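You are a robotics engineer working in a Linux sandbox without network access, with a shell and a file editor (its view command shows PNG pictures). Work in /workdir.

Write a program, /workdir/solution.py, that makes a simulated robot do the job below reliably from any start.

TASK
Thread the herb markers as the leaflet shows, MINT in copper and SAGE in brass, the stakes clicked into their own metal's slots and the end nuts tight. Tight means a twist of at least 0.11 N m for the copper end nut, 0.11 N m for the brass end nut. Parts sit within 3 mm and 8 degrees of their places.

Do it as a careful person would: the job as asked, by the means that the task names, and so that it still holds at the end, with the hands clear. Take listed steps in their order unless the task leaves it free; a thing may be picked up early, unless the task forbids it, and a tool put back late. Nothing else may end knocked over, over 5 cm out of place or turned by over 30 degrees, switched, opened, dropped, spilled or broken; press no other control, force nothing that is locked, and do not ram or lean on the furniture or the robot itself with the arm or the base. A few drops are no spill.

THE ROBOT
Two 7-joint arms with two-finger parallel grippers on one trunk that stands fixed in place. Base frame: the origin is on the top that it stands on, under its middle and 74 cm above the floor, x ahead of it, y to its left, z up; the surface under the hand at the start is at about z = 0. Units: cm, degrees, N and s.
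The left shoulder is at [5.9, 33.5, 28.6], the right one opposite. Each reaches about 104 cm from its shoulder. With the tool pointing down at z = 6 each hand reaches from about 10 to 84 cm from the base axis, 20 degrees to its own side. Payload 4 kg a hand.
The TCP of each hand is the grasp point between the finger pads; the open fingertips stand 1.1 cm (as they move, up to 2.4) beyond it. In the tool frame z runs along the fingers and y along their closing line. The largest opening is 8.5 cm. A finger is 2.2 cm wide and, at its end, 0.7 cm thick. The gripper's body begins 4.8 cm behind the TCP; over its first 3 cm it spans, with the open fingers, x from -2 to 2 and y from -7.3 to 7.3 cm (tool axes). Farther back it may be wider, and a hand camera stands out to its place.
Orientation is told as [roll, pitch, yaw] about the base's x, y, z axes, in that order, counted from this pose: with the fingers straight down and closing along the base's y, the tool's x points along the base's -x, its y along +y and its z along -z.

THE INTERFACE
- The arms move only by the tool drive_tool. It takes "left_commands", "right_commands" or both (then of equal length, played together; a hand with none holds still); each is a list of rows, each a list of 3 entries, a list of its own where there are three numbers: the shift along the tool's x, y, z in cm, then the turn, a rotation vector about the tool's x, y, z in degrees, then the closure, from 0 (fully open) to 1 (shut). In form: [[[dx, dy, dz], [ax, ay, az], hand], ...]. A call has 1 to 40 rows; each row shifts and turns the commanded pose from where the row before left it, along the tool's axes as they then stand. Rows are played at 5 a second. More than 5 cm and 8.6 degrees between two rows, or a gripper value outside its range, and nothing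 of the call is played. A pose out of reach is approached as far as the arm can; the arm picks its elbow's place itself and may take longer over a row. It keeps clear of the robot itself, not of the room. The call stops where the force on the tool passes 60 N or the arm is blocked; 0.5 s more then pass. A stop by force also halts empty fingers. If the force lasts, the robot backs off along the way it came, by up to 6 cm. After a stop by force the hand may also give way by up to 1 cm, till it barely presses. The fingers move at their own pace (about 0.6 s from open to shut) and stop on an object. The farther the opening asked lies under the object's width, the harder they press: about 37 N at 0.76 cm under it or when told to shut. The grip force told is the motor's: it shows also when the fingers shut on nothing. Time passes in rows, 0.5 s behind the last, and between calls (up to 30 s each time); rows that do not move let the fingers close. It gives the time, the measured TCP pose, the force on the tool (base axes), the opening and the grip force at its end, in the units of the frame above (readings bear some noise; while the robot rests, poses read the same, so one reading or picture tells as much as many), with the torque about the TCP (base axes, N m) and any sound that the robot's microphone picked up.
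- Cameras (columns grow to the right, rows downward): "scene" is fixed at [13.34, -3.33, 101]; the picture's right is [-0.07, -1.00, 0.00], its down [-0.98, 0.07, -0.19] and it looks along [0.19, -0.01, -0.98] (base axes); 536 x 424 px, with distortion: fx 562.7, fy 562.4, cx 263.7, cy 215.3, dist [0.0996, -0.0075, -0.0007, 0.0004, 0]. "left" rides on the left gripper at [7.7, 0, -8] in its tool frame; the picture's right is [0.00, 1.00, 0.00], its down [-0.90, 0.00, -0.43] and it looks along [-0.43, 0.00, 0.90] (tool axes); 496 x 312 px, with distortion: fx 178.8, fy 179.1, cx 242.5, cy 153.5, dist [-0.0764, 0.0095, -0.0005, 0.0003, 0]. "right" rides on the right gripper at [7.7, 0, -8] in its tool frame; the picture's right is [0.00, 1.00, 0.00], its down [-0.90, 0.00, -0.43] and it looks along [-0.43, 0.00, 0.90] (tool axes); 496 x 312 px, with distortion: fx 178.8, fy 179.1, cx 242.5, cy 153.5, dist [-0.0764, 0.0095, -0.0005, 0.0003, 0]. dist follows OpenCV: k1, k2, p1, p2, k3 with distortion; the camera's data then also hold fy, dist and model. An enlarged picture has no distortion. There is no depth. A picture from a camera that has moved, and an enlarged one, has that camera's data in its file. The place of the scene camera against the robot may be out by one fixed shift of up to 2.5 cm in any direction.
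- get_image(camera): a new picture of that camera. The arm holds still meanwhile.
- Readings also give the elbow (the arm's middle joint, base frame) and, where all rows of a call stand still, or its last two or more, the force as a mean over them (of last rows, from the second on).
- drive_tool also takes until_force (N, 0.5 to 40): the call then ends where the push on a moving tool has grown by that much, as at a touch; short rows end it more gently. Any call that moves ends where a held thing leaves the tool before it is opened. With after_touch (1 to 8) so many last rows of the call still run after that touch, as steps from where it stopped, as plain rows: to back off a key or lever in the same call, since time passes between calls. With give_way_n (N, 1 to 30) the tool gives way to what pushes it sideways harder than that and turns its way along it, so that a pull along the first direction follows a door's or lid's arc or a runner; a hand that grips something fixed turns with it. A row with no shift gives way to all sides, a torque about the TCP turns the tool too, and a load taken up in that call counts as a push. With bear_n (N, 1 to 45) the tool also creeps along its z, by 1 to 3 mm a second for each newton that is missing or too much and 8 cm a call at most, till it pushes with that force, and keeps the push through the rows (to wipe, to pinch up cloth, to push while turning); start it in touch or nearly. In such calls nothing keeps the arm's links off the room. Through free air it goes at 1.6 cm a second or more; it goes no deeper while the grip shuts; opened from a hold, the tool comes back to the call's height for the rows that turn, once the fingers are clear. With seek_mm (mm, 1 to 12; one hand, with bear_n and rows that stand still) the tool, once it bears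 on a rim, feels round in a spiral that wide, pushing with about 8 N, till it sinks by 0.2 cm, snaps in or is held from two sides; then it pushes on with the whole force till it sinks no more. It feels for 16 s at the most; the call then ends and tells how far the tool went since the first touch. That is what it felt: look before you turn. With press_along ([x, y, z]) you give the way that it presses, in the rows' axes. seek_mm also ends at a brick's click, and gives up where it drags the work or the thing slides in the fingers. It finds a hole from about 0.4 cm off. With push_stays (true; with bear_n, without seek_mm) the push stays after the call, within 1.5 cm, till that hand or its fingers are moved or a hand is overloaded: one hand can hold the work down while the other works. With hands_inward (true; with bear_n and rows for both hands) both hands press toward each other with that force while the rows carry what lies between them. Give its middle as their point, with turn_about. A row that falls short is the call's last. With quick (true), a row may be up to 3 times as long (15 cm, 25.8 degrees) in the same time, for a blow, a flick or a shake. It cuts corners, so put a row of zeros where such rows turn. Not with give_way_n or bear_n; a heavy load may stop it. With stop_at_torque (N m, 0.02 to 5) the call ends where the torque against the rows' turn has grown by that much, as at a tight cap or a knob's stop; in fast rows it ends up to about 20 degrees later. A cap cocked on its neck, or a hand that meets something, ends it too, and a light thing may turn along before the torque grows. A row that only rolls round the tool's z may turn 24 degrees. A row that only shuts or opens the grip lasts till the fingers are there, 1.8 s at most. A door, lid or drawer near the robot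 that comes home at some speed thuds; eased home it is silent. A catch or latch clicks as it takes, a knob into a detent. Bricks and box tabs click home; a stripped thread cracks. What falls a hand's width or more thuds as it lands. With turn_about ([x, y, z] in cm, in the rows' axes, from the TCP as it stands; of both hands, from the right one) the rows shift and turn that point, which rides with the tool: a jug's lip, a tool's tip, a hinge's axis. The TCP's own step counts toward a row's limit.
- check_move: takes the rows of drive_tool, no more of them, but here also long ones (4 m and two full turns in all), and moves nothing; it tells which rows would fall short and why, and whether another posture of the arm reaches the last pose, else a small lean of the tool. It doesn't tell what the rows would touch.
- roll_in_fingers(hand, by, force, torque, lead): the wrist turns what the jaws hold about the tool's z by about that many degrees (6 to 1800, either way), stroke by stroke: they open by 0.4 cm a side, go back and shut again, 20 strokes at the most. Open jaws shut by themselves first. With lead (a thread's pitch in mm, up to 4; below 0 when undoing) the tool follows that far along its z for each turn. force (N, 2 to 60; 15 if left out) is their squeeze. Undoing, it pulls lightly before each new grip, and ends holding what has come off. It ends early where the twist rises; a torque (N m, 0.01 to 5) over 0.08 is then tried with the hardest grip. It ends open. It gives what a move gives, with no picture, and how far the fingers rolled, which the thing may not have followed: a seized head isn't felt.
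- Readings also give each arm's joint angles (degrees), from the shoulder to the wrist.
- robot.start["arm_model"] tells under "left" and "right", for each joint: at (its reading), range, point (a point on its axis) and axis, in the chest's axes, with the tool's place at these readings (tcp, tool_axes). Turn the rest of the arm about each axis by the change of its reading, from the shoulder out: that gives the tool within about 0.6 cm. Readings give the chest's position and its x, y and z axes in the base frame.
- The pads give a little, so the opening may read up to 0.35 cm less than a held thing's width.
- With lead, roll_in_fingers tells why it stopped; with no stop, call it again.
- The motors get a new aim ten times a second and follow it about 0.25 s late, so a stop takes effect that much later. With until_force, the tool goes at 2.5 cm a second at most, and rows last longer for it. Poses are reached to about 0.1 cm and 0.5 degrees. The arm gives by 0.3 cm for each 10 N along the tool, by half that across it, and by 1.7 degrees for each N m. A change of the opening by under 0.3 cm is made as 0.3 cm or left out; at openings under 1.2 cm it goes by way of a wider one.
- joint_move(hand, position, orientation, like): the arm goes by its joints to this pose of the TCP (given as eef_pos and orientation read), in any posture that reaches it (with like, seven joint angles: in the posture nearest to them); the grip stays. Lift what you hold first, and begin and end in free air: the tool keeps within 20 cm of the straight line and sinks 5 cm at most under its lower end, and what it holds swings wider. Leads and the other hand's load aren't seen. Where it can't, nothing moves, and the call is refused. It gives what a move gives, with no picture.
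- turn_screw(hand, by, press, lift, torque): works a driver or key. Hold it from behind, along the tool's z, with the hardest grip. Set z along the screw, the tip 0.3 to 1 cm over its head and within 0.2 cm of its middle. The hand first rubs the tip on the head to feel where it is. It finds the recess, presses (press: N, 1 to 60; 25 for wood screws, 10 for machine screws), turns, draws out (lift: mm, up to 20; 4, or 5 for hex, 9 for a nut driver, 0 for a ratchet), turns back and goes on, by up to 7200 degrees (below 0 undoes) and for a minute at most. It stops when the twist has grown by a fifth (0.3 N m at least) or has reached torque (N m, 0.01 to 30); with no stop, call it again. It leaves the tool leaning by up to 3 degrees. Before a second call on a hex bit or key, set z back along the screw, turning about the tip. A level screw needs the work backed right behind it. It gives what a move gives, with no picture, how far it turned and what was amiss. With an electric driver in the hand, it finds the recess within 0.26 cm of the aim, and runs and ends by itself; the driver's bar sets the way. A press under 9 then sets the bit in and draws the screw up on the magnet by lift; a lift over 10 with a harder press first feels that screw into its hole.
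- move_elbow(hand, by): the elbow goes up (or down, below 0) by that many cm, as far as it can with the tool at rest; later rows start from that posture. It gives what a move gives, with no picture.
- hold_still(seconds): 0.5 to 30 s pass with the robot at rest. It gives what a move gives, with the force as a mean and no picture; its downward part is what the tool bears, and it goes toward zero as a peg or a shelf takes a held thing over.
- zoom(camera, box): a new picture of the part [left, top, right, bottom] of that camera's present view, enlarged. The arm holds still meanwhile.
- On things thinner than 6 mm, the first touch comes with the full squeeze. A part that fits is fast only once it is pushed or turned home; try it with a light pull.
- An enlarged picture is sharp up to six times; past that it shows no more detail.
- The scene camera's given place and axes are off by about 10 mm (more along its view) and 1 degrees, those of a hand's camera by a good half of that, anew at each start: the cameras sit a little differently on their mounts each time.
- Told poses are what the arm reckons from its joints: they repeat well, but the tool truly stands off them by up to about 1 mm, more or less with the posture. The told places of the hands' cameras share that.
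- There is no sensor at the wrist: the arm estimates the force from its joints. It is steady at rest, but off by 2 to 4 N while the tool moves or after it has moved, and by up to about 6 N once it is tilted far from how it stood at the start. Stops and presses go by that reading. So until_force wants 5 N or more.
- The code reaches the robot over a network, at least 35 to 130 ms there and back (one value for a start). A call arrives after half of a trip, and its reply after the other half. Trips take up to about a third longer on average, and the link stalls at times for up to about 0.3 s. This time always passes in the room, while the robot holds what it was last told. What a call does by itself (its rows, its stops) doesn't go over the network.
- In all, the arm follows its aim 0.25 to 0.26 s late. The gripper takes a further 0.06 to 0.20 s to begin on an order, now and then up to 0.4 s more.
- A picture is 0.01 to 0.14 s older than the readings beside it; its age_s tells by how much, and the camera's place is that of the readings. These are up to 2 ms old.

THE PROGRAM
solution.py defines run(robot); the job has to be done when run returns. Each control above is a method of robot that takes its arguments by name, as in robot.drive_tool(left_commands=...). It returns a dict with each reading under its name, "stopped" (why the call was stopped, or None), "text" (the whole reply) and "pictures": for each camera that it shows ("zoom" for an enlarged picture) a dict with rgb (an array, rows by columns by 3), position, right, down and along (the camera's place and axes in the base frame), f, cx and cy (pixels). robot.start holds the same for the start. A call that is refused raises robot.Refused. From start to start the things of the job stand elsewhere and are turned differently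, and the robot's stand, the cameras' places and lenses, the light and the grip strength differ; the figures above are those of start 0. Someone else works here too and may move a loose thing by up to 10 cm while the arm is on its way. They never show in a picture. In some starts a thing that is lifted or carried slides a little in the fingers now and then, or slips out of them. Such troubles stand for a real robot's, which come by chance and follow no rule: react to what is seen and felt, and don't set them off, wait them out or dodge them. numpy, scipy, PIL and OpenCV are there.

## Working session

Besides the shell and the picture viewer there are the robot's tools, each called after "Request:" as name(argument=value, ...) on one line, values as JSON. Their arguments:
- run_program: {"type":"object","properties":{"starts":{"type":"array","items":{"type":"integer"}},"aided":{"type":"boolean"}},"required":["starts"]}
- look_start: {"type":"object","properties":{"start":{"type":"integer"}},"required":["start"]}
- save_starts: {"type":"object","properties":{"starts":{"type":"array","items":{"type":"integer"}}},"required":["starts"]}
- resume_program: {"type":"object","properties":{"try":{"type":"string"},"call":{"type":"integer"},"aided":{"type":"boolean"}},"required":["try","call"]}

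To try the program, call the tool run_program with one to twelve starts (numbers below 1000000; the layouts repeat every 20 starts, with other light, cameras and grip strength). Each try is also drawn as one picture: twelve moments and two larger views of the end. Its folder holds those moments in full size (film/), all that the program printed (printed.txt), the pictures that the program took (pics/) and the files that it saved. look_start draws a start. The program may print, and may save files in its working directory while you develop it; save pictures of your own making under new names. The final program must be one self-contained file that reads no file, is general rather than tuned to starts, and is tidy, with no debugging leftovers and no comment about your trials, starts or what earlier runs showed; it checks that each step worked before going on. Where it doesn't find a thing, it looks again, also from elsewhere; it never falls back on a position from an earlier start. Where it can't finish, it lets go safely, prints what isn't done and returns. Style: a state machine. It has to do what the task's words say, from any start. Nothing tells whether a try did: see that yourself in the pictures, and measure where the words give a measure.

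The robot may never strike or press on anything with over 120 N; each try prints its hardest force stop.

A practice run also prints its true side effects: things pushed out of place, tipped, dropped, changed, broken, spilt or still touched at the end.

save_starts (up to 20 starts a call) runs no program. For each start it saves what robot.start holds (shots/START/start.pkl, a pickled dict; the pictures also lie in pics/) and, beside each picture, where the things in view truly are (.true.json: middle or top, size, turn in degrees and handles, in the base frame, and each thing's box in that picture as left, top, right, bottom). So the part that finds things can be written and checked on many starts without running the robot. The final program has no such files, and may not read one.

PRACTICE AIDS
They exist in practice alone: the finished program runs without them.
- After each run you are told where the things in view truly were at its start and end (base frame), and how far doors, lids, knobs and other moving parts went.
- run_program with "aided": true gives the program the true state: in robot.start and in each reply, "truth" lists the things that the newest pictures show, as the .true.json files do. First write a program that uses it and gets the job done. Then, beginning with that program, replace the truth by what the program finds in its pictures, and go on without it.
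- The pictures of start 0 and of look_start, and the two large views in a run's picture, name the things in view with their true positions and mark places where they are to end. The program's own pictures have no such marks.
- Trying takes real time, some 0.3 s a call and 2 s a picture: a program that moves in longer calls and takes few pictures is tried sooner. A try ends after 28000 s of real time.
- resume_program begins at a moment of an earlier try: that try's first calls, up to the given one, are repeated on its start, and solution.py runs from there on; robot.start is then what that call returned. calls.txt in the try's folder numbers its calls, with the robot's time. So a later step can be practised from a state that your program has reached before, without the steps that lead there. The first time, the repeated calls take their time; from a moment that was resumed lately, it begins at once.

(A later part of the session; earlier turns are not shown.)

View /workdir/runs/054_start205/film.png

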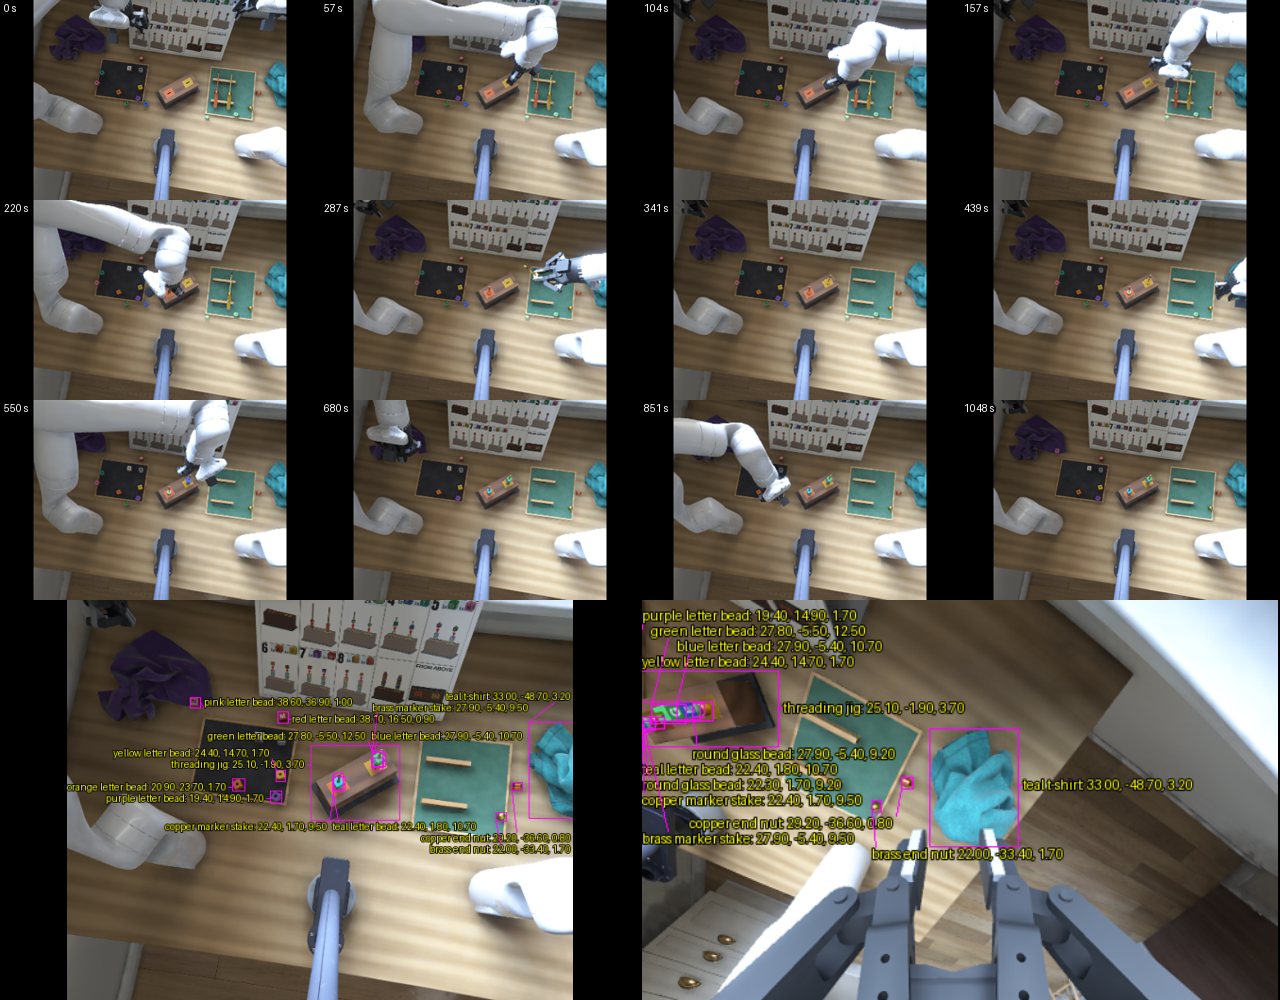

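View /workdir/v/m.png

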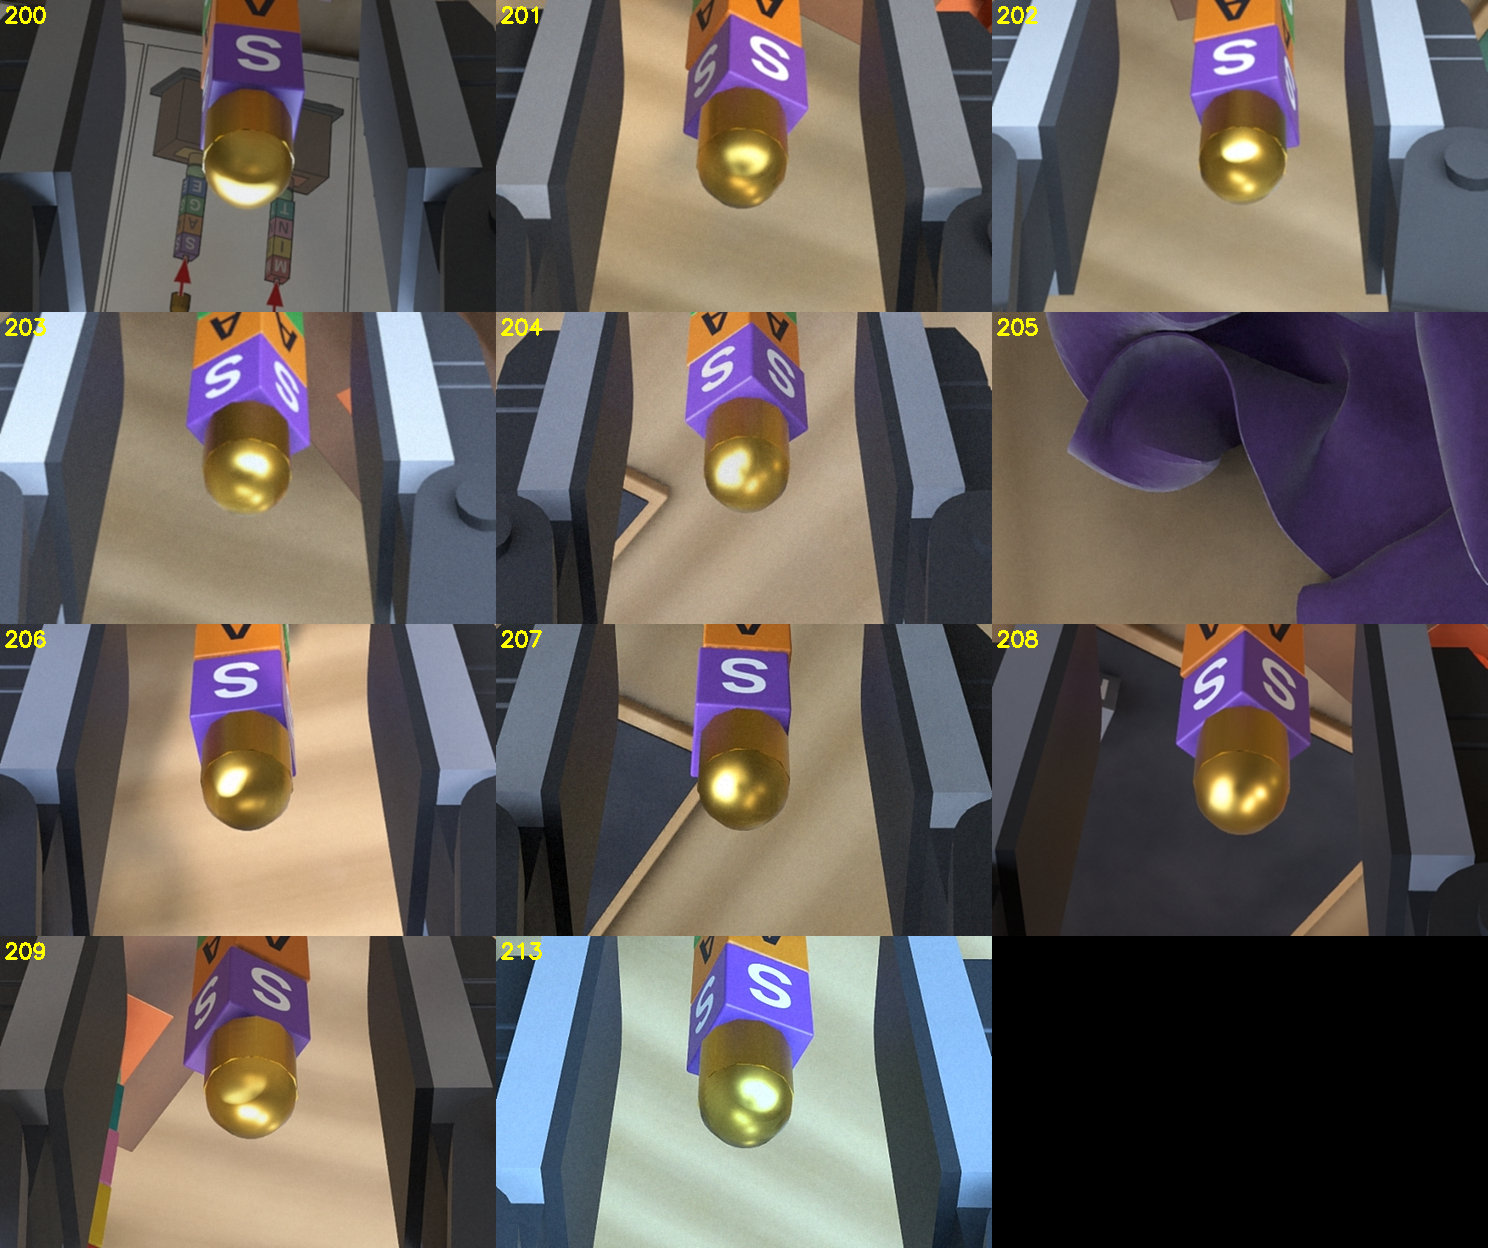

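```bash
cd /workdir && cat t125.py | head -40; cat plainpics.py; cat dev/j_parts.py
```

```text
from lib import *
import json, plainpics
Zs=plainpics.zooms('053_start213')
def pv(n,run='053_start213'):
    f=plainpics.zooms(run)[n]; j=json.load(open(f[:-4]+'.json')); j['rgb']=cv2.imread(f)[...,::-1].copy()
    T=camera_pose(j); return View(j,Eye(np.eye(4)),T,[])
if __name__=='__main__':
  for a,b in((288,290),(308,310),(316,318)):
    vs=[pv(a),pv(b)]
    rays=[(v.place,unit(v.frame[:3,:3]@np.r_[(np.array(c)-v.centre)/v.focal,1])) for v,c in zip(vs,([258,165],[235,170]))] if 0 else None
    t=tint_at(vs,np.array([39.8,-10.3,.9])); print(a,t,heading(np.r_[t,0]),np.linalg.norm(t),[(k.name,round(k.unlike(t),1)) for k in sorted(KINDS,key=lambda k:k.unlike(t))[:5]],'table',tint_of(np.median(vs[0].rgb.reshape(-1,3),axis=0)))
# helper for plain runs: zoom pictures by call number
import sys,glob,re,json,cv2,numpy as np
def calls(run): return [(int(l.split()[0]),float(l.split()[1]),l.split()[3]) for l in open(f'/workdir/runs/{run}/calls.txt') if re.match(r'\d+ [\d.]+ s \w+',l)]
def zooms(run):
    fs=sorted(glob.glob(f'/workdir/runs/{run}/pics/*_zoom.png'),key=lambda f:int(f.split('/')[-1].split('_')[0]))
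    ns=[n for n,t,c in calls(run) if c=='zoom']
    return dict(zip(ns[-len(fs):],fs))
def sheet(items,cols,scale):
    ims=[]
    for tag,f in items:
        im=cv2.resize(cv2.imread(f),None,fx=scale,fy=scale,interpolation=cv2.INTER_AREA); cv2.putText(im,str(tag),(4,18),0,.6,(0,255,255),2); ims.append(im)
    while len(ims)%cols: ims.append(ims[0]*0)
    cv2.imwrite('/workdir/v/m.png',np.vstack([np.hstack(ims[i:i+cols]) for i in range(0,len(ims),cols)]))
if __name__=='__main__':
    Z=zooms(sys.argv[1]); sheet([(n,Z[int(n)]) for n in sys.argv[4:]],int(sys.argv[2]),float(sys.argv[3]))


# ---------------------------------------------------------------- telling the small parts apart

def oval(half_x, half_y, first, last):
    angles = np.radians(np.linspace(first, last, 15))
    return [*zip(half_x * np.cos(angles), half_y * np.sin(angles))]


STROKES = {
    "M": [[(-.45, -.45), (-.42, .45), (0, -.45), (.42, .45), (.45, -.45)]],
    "I": [[(0, -.45), (0, .45)]],
    "N": [[(-.35, -.45), (-.34, .45), (.34, -.45), (.35, .45)]],
    "T": [[(-.37, .44), (.37, .44)], [(0, .44), (0, -.45)]],
    "S": [[(.31, .3), (.2, .43), (0, .46), (-.21, .41), (-.3, .25), (-.21, .1), (.25, -.04), (.35, -.22), (.26, -.4),
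           (0, -.46), (-.24, -.41), (-.35, -.28)]],
    "A": [[(-.41, -.45), (0, .47), (.41, -.45)], [(-.27, -.17), (.27, -.17)]],
    "G": [oval(.41, .45, 40, 320) + [(.42, -.28), (.42, -.05), (.1, -.05)]],
    "E": [[(.33, .44), (-.32, .44), (-.32, -.44), (.36, -.44)], [(-.32, 0), (.3, 0)]],
    "O": [oval(.42, .45, 0, 360)],
    "R": [[(-.38, -.45), (-.38, .44), (.1, .44), (.28, .37), (.33, .2), (.27, .04), (.1, -.04), (-.38, -.04)],
          [(.08, -.04), (.36, -.45)]],
    "hole": [oval(.2, .2, 0, 360), [(-.1, 0), (.1, 0)]],
}
DARK_MARKS = ("I", "N", "A", "O", "hole")
FACE_STEPS = np.linspace(-0.77, 0.77, 18)
FACES = [(X, Z), (Y, Z), (-X, Z), (-Y, Z), (Z, X), (-Z, X)]
FACE_POINTS = np.array([0.9 * out + grid(-FACE_STEPS, FACE_STEPS) @ [up, np.cross(up, out)] for out, up in FACES])
UPENDINGS = [swing(Z, out).round() for out, _ in FACES]
SHADINGS = unit(np.vstack([np.ones(len(FACE_STEPS) ** 2), grid(FACE_STEPS, FACE_STEPS).T]))


def unshaded(values):
    """Values at a face's sample points, less their mean and their even slope."""
    return values - SHADINGS.T @ (SHADINGS @ values)


def pattern(mark, blur):
    """The brightness that a mark gives a face at its sample points."""
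    lines = [np.int32(np.round(100 + np.array(line) * (100, -100))) for line in STROKES[mark]]
    canvas = np.float32(cv2.polylines(np.zeros((201, 201), np.uint8), lines, False, 255, 19))
    ink = sample(cv2.GaussianBlur(canvas, (0, 0), 100 * blur), 100 + 100 * grid(FACE_STEPS, FACE_STEPS)[:, ::-1])
    return unit(unshaded(ink)) * (-1 if mark in DARK_MARKS else 1)


PATTERNS = {mark: pattern(mark, 0.06) for mark in STROKES}
OUTSIDE_HOLE = np.interp(np.linalg.norm(grid(FACE_STEPS, FACE_STEPS), axis=1), (0.3, 0.45), (0.4, 1))


def faces_seen(frame, views, sides_only=False):
    """Each view with a face of the cube that it shows, and that face's share of all that is shown."""
    rows = []
    for view, (k, (out, _)) in itertools.product(views, enumerate(FACES[:4] if sides_only else FACES)):
        facing = unit(carry(inverse(frame), view.place) - 0.9 * out) @ out
        if facing > 0.17 and view.shows(carry(frame, FACE_POINTS[k, ::5])).mean() > 0.8:
            rows.append((view, k, np.sqrt(facing)))
    return [(view, k, weight / sum(row[2] for row in rows)) for view, k, weight in rows]


def face_misses(frames, faces, letter):
    """For each pose of a lettered cube, what its marks leave unexplained in the colours of its faces."""
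    rows = []
    for view, k, weight in faces:
        colours = unshaded(view.colours(FACE_POINTS[k] @ frames[:, :3, :3].transpose(0, 2, 1) + frames[:, None, :3, 3]))
        colours /= np.sqrt((colours ** 2).sum(axis=(1, 2), keepdims=True) + 500)
        mark = PATTERNS[letter if k < 4 else "hole"]
        ink = unit(np.maximum(mark @ colours, 0) + 1e-6)
        heed = np.sqrt(weight / 2) * (1 if k < 4 else OUTSIDE_HOLE[:, None])
        rows.append((heed * (colours - mark[:, None] * ink[:, None])).reshape(len(frames), -1))
    return np.hstack(rows) if rows else np.ones((len(frames), 1))


def align_cube(frame, views, letter, moves, rounds, sides_only=False):
    """Moves a cube by the given small moves till its marks lie on the pictures'; gives its pose and match."""
    faces = faces_seen(frame, views, sides_only)
    probes = np.vstack([np.zeros(len(moves)), np.eye(len(moves)), -np.eye(len(moves))])

    def moved(amounts):
        steps, frames = amounts @ moves, np.tile(frame, (len(amounts), 1, 1))
        frames[:, :3, :3] = Rotation.from_rotvec(steps[:, 3:], degrees=True).as_matrix() @ frame[:3, :3]
        frames[:, :3, 3] += steps[:, :3]
        return frames

    for _ in range(rounds):
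        misses = face_misses(moved(probes), faces, letter)
        slopes = np.subtract(*np.split(misses[1:], 2)) / 2
        step = np.linalg.solve(slopes @ slopes.T + 2e-4 * np.eye(len(moves)), -slopes @ misses[0])
        frames = moved(np.outer((0, 0.5, 1, 2, 4), step))
        matches = 1 - (face_misses(frames, faces, letter) ** 2).sum(axis=1)
        frame = frames[matches.argmax()]
        if matches.max() - matches[0] < 3e-4:
            break
    return frame, float(matches.max())


def letter_match(letter, frame, view):
    """How well the sides of an upright cube show a letter."""
    sides = faces_seen(frame, [shrunk(view, frame[:3, 3], 3.0, 0.04)], True)
    return 1 - (face_misses(frame[None], sides, letter) ** 2).sum()


def read_cube(views, seeds, tint, moves):
    """The kind, pose and match of the cube that fits best in marks and colour, from poses of its bare outline."""
    found = []
    for seed in seeds:
        seen = tint_at(views, seed[:3, 3])
        for kind in sorted(CUBES.values(), key=lambda kind: kind.unlike(seen))[:3]:
            handicap = 0.025 * kind.unlike(seen) + 0.25 * min(np.linalg.norm(seen - tint), 0.5)
            found += [(handicap, kind, seed @ pose(upending), 0) for upending in UPENDINGS]
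    for keep, rounds in ((len(found), 2), (8, 4), (3, 10)):
        found = [(handicap, kind, *align_cube(frame, views, kind.letter, moves, rounds))
                 for handicap, kind, frame, _ in found[:keep]]
        found.sort(key=lambda row: row[0] - row[3] - 0.01 * row[2][2, 2])
    return found[0][1:]


def tint_of(rgb):
    """A colour as a point whose angle is its hue and whose distance from nought is its strength."""
    red, green, blue = np.log(np.asarray(rgb) + 6)
    return np.array([red - (green + blue) / 2, 0.866 * (green - blue)])


def tint_at(views, point):
    discs = [shrunk(view, point, 0.7, 0.07).rgb for view in views]
    band = np.abs(np.hypot(*(np.indices(discs[0].shape[:2]) - len(discs[0]) // 2)) - 7.5) < 2
    return tint_of(np.median(np.vstack([disc[band] for disc in discs]), axis=0))


class Kind:
    """A sort of small part. Its frame lies in its middle, with z up its hole.

    Its tint may vary by the spread, along and across its hue; glass takes on colour from what lies under it.
    """

    SIZES = {CUBE: (0.9, 0.9, 0.2), GLASS: (0.6, 0.92, 0.3), NUT: (0.9, 0.84, 0.6)}

    def __init__(self, name, shape, hue, strength, letter=None):
        self.name, self.shape, self.hue, self.strength, self.letter = name, shape, hue, strength, letter
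        self.half, self.radius, self.hold = self.SIZES[shape]
        self.reversible = shape is GLASS or letter in ("I", "N", "O")
        self.spread = (0.16, 0.14) if shape is GLASS else (0.08 + 0.22 * strength, 0.07 + 0.05 * strength)

    def unlike(self, tint):
        return float(np.linalg.norm((turn(Z, -self.hue)[:2, :2] @ tint - (self.strength, 0)) / self.spread))

    def depth(self, up):
        """How far the part reaches below its middle, with the way up given in its own axes."""
        up = np.abs(up)
        if self.letter:
            return self.half * up.sum(axis=-1)
        return self.half * up[..., 2] + self.radius * np.hypot(up[..., 0], up[..., 1])

    def righted(self, frame, up):
        """The frame, turned over if the part looks the same both ways and its z then comes nearer to up."""
        return frame @ pose(turn(X, 180)) if self.reversible and frame[:3, 2] @ up < 0 else frame


CUBES = {letter: Kind(f"{letter} bead", CUBE, hue, strength, letter) for letter, hue, strength in (
    ("M", 0, 0.73), ("A", 35, 0.93), ("I", 54, 1.0), ("G", 131, 0.53), ("T", 179, 0.84), ("E", 217, 0.75),
    ("S", 271, 0.54), ("N", 323, 0.34), ("O", 0, 0.0), ("R", 217, 0.1))}
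GLASS_BEAD = Kind("glass bead", GLASS, 127, 0.26)
NUTS = {"copper": Kind("copper end nut", NUT, 25, 0.7), "brass": Kind("brass end nut", NUT, 50, 0.83)}
KINDS = [*CUBES.values(), GLASS_BEAD, *NUTS.values()]


def tiltings(tilts, step):
    """Rotations that tip z by each of the angles in all directions, about a step apart."""
    return [turn(turn(Z, side) @ X, tilt) for tilt in tilts
            for side in np.linspace(0, 360, max(int(360 * np.sin(np.radians(tilt)) / step), 1), endpoint=False)]


LEVEL_CUBES = list(turn(Z, np.arange(0, 90, 4.5)))
TIPPED_CUBES = [tip @ spin for tip in tiltings((22, 33, 44), 11) for spin in turn(Z, np.arange(0, 90, 10.0))]
LYING_ROUNDS, TIPPED_ROUNDS = tiltings([90], 10), tiltings((25, 35, 45, 60), 10)
FREE_MOVES = np.diag([0.03, 0.03, 0.05, 2, 2, 2])
LEVEL_MOVES = FREE_MOVES[[0, 1, 2, 5]]
ROD_MOVES = np.diag([0.01, 0.01, 0.02, 2, 2, 2])[[0, 1, 2, 5]]
CUBE_MATCH, ROUND_MATCH, OUTLINE_MATCH = 0.78, 0.37, 0.42


def recognise(views, point, tint, floors):
    """The kind and pose of the part near a point and whether it lies level, or None if there is no such thing.

    Floors are the heights of what it may lie on; where there are several, it may lean from one on to another.
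    """
    kinds = sorted(KINDS, key=lambda kind: kind.unlike(tint))[:3]
    small = [shrunk(view, point, 3.0, 0.04) for view in views]

    def seeds(shape, rotations, rise, level, most):
        return [seed for floor in (floors if level else floors[:1]) for seed in search_plane(
            shape, views, point[:2] - 2.8, point[:2] + 2.8, floor + rise, rotations, 0.06, most, 0.2)]

    def cube(level):
        starts = (seeds(PLAIN_CUBE, LEVEL_CUBES, 0.85, True, 3)
                  if level else seeds(PLAIN_CUBE, TIPPED_CUBES, 1.2, False, 6))
        kind, frame, match = read_cube(small, starts, tint, LEVEL_MOVES if level else FREE_MOVES)
        return match - CUBE_MATCH - 0.03 * (not level), kind, frame, level

    def round_part(level):
        found, freedom = [], (0.3, 0.3, 0.15, 0.01, 0.01, 8) if level else (0.3, 0.3, 0.15, 8, 8, 8)
        for sorts in ([GLASS_BEAD], [*NUTS.values()]):
            shape, half, radius = sorts[0].shape, sorts[0].half, sorts[0].radius
            starts = (seeds(shape, [np.eye(3)], half, True, 2) + seeds(shape, LYING_ROUNDS, radius, True, 2)
                      if level else seeds(shape, TIPPED_ROUNDS, half + 0.35, False, 4))
            frame, match = best_fit(shape, starts, views, freedom, (0.1, 0.07, 0.05, 0.04), np.eye(3))
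            found += [(match - 0.07 * kind.unlike(tint_at(views, frame[:3, 3])), kind, frame) for kind in sorts]
        match, kind, frame = max(found, key=lambda row: row[0])
        return match - ROUND_MATCH - 0.1 * (not level), kind, frame, level

    for reader in [cube] + [round_part] * any(not kind.letter for kind in kinds):
        found = reader(True)
        if len(floors) > 1 or found[0] < 0.05:
            found = max(found, reader(False), key=lambda row: row[0])
        if found[0] > 0 and found[1].unlike(tint_at(views, found[2][:3, 3])) < 3.5:
            return found[1:]
    return None


def follow(kind, frame, view):
    """The part's pose, if the view shows it close to a pose and at the same height."""
    shifts, turns = np.arange(-0.5, 0.51, 0.05), np.arange(-6, 7, 3) if kind.letter else [0]
    steps = grid(shifts, shifts, [0], [0], [0], turns)
    found = search_steps(kind.shape, [frame], view, steps, pose(place=frame[:3, 3]))
    found, share = fit(kind.shape, found, [view], (0.1, 0.1, 0.02, 0.01, 0.01, 3), (0.08, 0.05, 0.04), np.eye(3))
    return found if share > 0.35 and kind.unlike(tint_at([view], found[:3, 3])) < 6 else None


def in_fingers(kind, frame, view, leeway):
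    """The pose of a held part. Unless it seems to have shifted by over the leeway, it is taken not to have slid."""
    axes = view.tool[:3, :3]
    steady, steady_share = fit(kind.shape, frame, [view], (0.2, 0.04, 0.01, 0.01, 0.01, 0.01),
                               (0.15, 0.1, 0.06, 0.04, 0.03), axes)
    steps = grid(np.arange(-0.96, 1, 0.04), [0], np.arange(-0.9, 1, 0.1), [0], np.arange(-30, 33, 5), [0])
    seed = search_steps(kind.shape, [frame], view, steps, pose(axes, frame[:3, 3]), 2.6, 0.03)
    sight = unit(seed[:3, 3] - view.place)
    slid, share = best_fit(kind.shape, [shifted(seed, far * sight) for far in (-0.6, -0.3, 0, 0.3, 0.6)], [view],
                           (0.2, 0.04, 0.2, 0.5, 3, 0.5), (0.06, 0.04, 0.03), axes)
    if max(share, steady_share) < 0.35:
        return None
    still = np.linalg.norm((steady - frame)[:3, 3]) < leeway
    alike = np.linalg.norm(np.cross((slid - steady)[:3, 3], sight)) < 0.08 and turn_between(slid, steady) < 8
    return steady if (still and alike) or steady_share > share - (0.2 if still else -0.02) else slid


# ---------------------------------------------------------------- the stakes

ON_RAILS = 2.8
STAKE_ENDS = np.outer((-BLADE, ROD_TIP), Z)
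STAKE_LINE = np.linspace(STAKE_ENDS[0] + 0.4 * Z, STAKE_ENDS[1] - 0.4 * Z, 33)


def in_metal(view, metal, point):
    """The same view, showing only what is thin and has the colour of a metal."""
    red, green, blue = np.moveaxis(np.log(view.smooth + 6), -1, 0)
    brush = np.ones((int(2.6 * view.scale(point)),) * 2, np.uint8)
    ruddy, golden = (cv2.morphologyEx(np.maximum(warmth, max(np.median(warmth), wood)), cv2.MORPH_TOPHAT, brush)
                     for warmth, wood in ((red - green, 0.13), (green - blue, 0.2)))
    own = ruddy - 0.4 * golden if metal == "copper" else golden - 0.7 * ruddy
    tinted = copy.copy(view)
    tinted.rgb = tinted.smooth = np.dstack([255 * np.clip((own - 0.04) / 0.12, 0, 1)] * 3)
    return tinted


def metal_share(frame, tinted):
    """How much of a lying stake's length has the metal's colour."""
    points = carry(frame, STAKE_LINE)[:, None] + np.outer((-0.2, 0, 0.2), unit(np.cross(frame[:3, 2], Z)))
    return float((tinted.colours(points)[..., 0] * tinted.shows(points)).max(axis=1).mean() / 255)


def lying(yaws, slopes):
    """Rotations of a lying stake, with its blade flat or on edge."""
    return [turn(Z, yaw) @ turn(Y, slope) @ np.column_stack([Y, Z, X]) @ turn(Z, spin)
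            for yaw, slope, spin in itertools.product(yaws, slopes, (0, 75))]


def stake_in(view, metal, low, high, height):
    """The rough pose of a stake that lies in an overview, or None."""
    tinted = in_metal(view, metal, np.append((low + high) / 2, height))
    seed = search_plane(STAKE, [view, tinted], low, high, height, lying(range(0, 360, 3), [0]), 0.17)[0]
    frame = fit(STAKE, seed, [view, tinted], (0.5, 0.5, 0.5, 0.01, 0.01, 3), (0.3, 0.2), np.eye(3))[0]
    return frame if metal_share(frame, tinted) > 0.5 else None


def rolled(frame, views):
    """A stake's pose with the blade rolled as the views show it, and the share of its outline that fits."""
    found = [fit(STAKE, frame @ pose(turn(Z, spin)), views, (0.1, 0.1, 0.1, 1, 1, 10), (0.1, 0.06, 0.04))
             for spin in range(-80, 81, 20)]
    return max(found, key=lambda pair: pair[1] - 0.02 * (turn_between(pair[0], frame) > 10))


def locate_stake(metal, guess, views):
    """The exact pose of a lying stake from close views, or None."""
    middle, tinted = guess[:2, 3], [in_metal(view, metal, guess[:3, 3]) for view in views]
    rotations = lying(heading(guess[:3, 2]) + grid((0, 180), np.arange(-6, 7, 2)).sum(axis=1), range(-14, 15, 7))
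    seeds = [seed for height in (0.9, 1.8, ON_RAILS)
             for seed in search_plane(STAKE, views + tinted, middle - 12, middle + 12, height, rotations, 0.13, 2)]
    frame = best_fit(STAKE, seeds, views + tinted, (0.5, 1, 0.5, 6, 3, 15), (0.3, 0.2, 0.1, 0.06))[0]
    frame, share = rolled(frame, views)
    return frame if share > 0.4 and max(metal_share(frame, view) for view in tinted) > 0.5 else None


def offered_stake(frame, giver_view, taker_view):
    """The pose of a stake that is held by its collar, as both hands' cameras see it, or None."""
    collar, axes, views = carry(frame, Z * COLLAR / 2), giver_view.tool[:3, :3], [giver_view, taker_view]
    shifts = np.arange(-0.8, 0.81, 0.1)
    steps = grid(shifts, [0], shifts, [0], np.arange(-20, 20.1, 0.5), [0])
    seed = search_steps(STAKE, [frame], taker_view, steps, pose(axes, collar), 8.0, 0.06)
    found = best_fit(STAKE, [frame, seed], views, (0.3, 0.3, 0.3, 4, 4, 4), (0.2, 0.1, 0.06, 0.04), about=collar)[0]
    found, share = rolled(found, views)
    return found if share > 0.35 else None


def hanging_stake(frame, view):
    """The pose of a stake that is held by its rod, or None. It may have slid, swung and rolled between the pads."""
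    steps = grid([0], [0], np.arange(-0.6, 1.6, 0.1), [0], np.arange(-15, 15.1, 0.25), [0])
    pads = view.tool @ pose(place=0.5 * Z)
    freedom, pivot = (0.001, 0.02, 0.1, 0.5, 3, 4), (pads[:3, :3], pads[:3, 3])
    seeds = [frame, search_steps(STAKE, [frame], view, steps, pads, 4.5)]
    swung = best_fit(STAKE, seeds, [view], freedom, (0.06, 0.04, 0.03, 0.02), *pivot)[0]
    seeds = [swung @ pose(turn(Z, spin)) for spin in range(-32, 33, 4)]
    found, share = best_fit(STAKE, seeds, [view], freedom, (0.04, 0.03, 0.02), *pivot)
    return found if share > 0.35 else None


def on_axis(kind, frame, view):
    """The pose of a part on its rod or a stake (no kind) in its slot, if it is seen at or just above a pose."""
    shape, shifts = kind.shape if kind else STAKE, (-0.05, 0, 0.05)
    spins, turns = (range(-36, 45, 18), range(-9, 10, 3)) if shape is CUBE else ([0], [0])
    steps = grid(shifts, shifts, np.arange(-0.1, 0.8, 0.1), [0], [0], turns)
    seeds = [search_steps(shape, [frame @ pose(turn(Z, spin))], view, steps, frame) for spin in spins]
    found, share = best_fit(shape, seeds + [frame], [view], (0.03, 0.03, 0.1, 0.5, 0.5, 3), (0.08, 0.05, 0.04))
    if shape is CUBE:
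        return found if share > OUTLINE_MATCH and letter_match(kind.letter, found, view) > 0.7 else None
    return found if share > OUTLINE_MATCH else None


def spin_on_rod(letter, frame, view):
    """How far a cube in a stack is turned from a pose, going by its sides alone; None if they do not show."""
    small, found = [shrunk(view, frame[:3, 3], 3.0, 0.04)], []
    for spin in range(-40, 45, 10):
        aligned, match = align_cube(frame @ pose(turn(Z, spin)), small, letter, ROD_MOVES, 6, True)
        if match > 0.7:
            fitted, share = fit(CUBE_SIDES, aligned, [view], (0.03, 0.03, 0.03, 0.5, 0.5, 3), (0.06, 0.04))
            found.append((match + share / 2, wrap(heading(fitted[:3, 0]) - heading(frame[:3, 0]), 90)))
    return max(found)[1] if found else None
```

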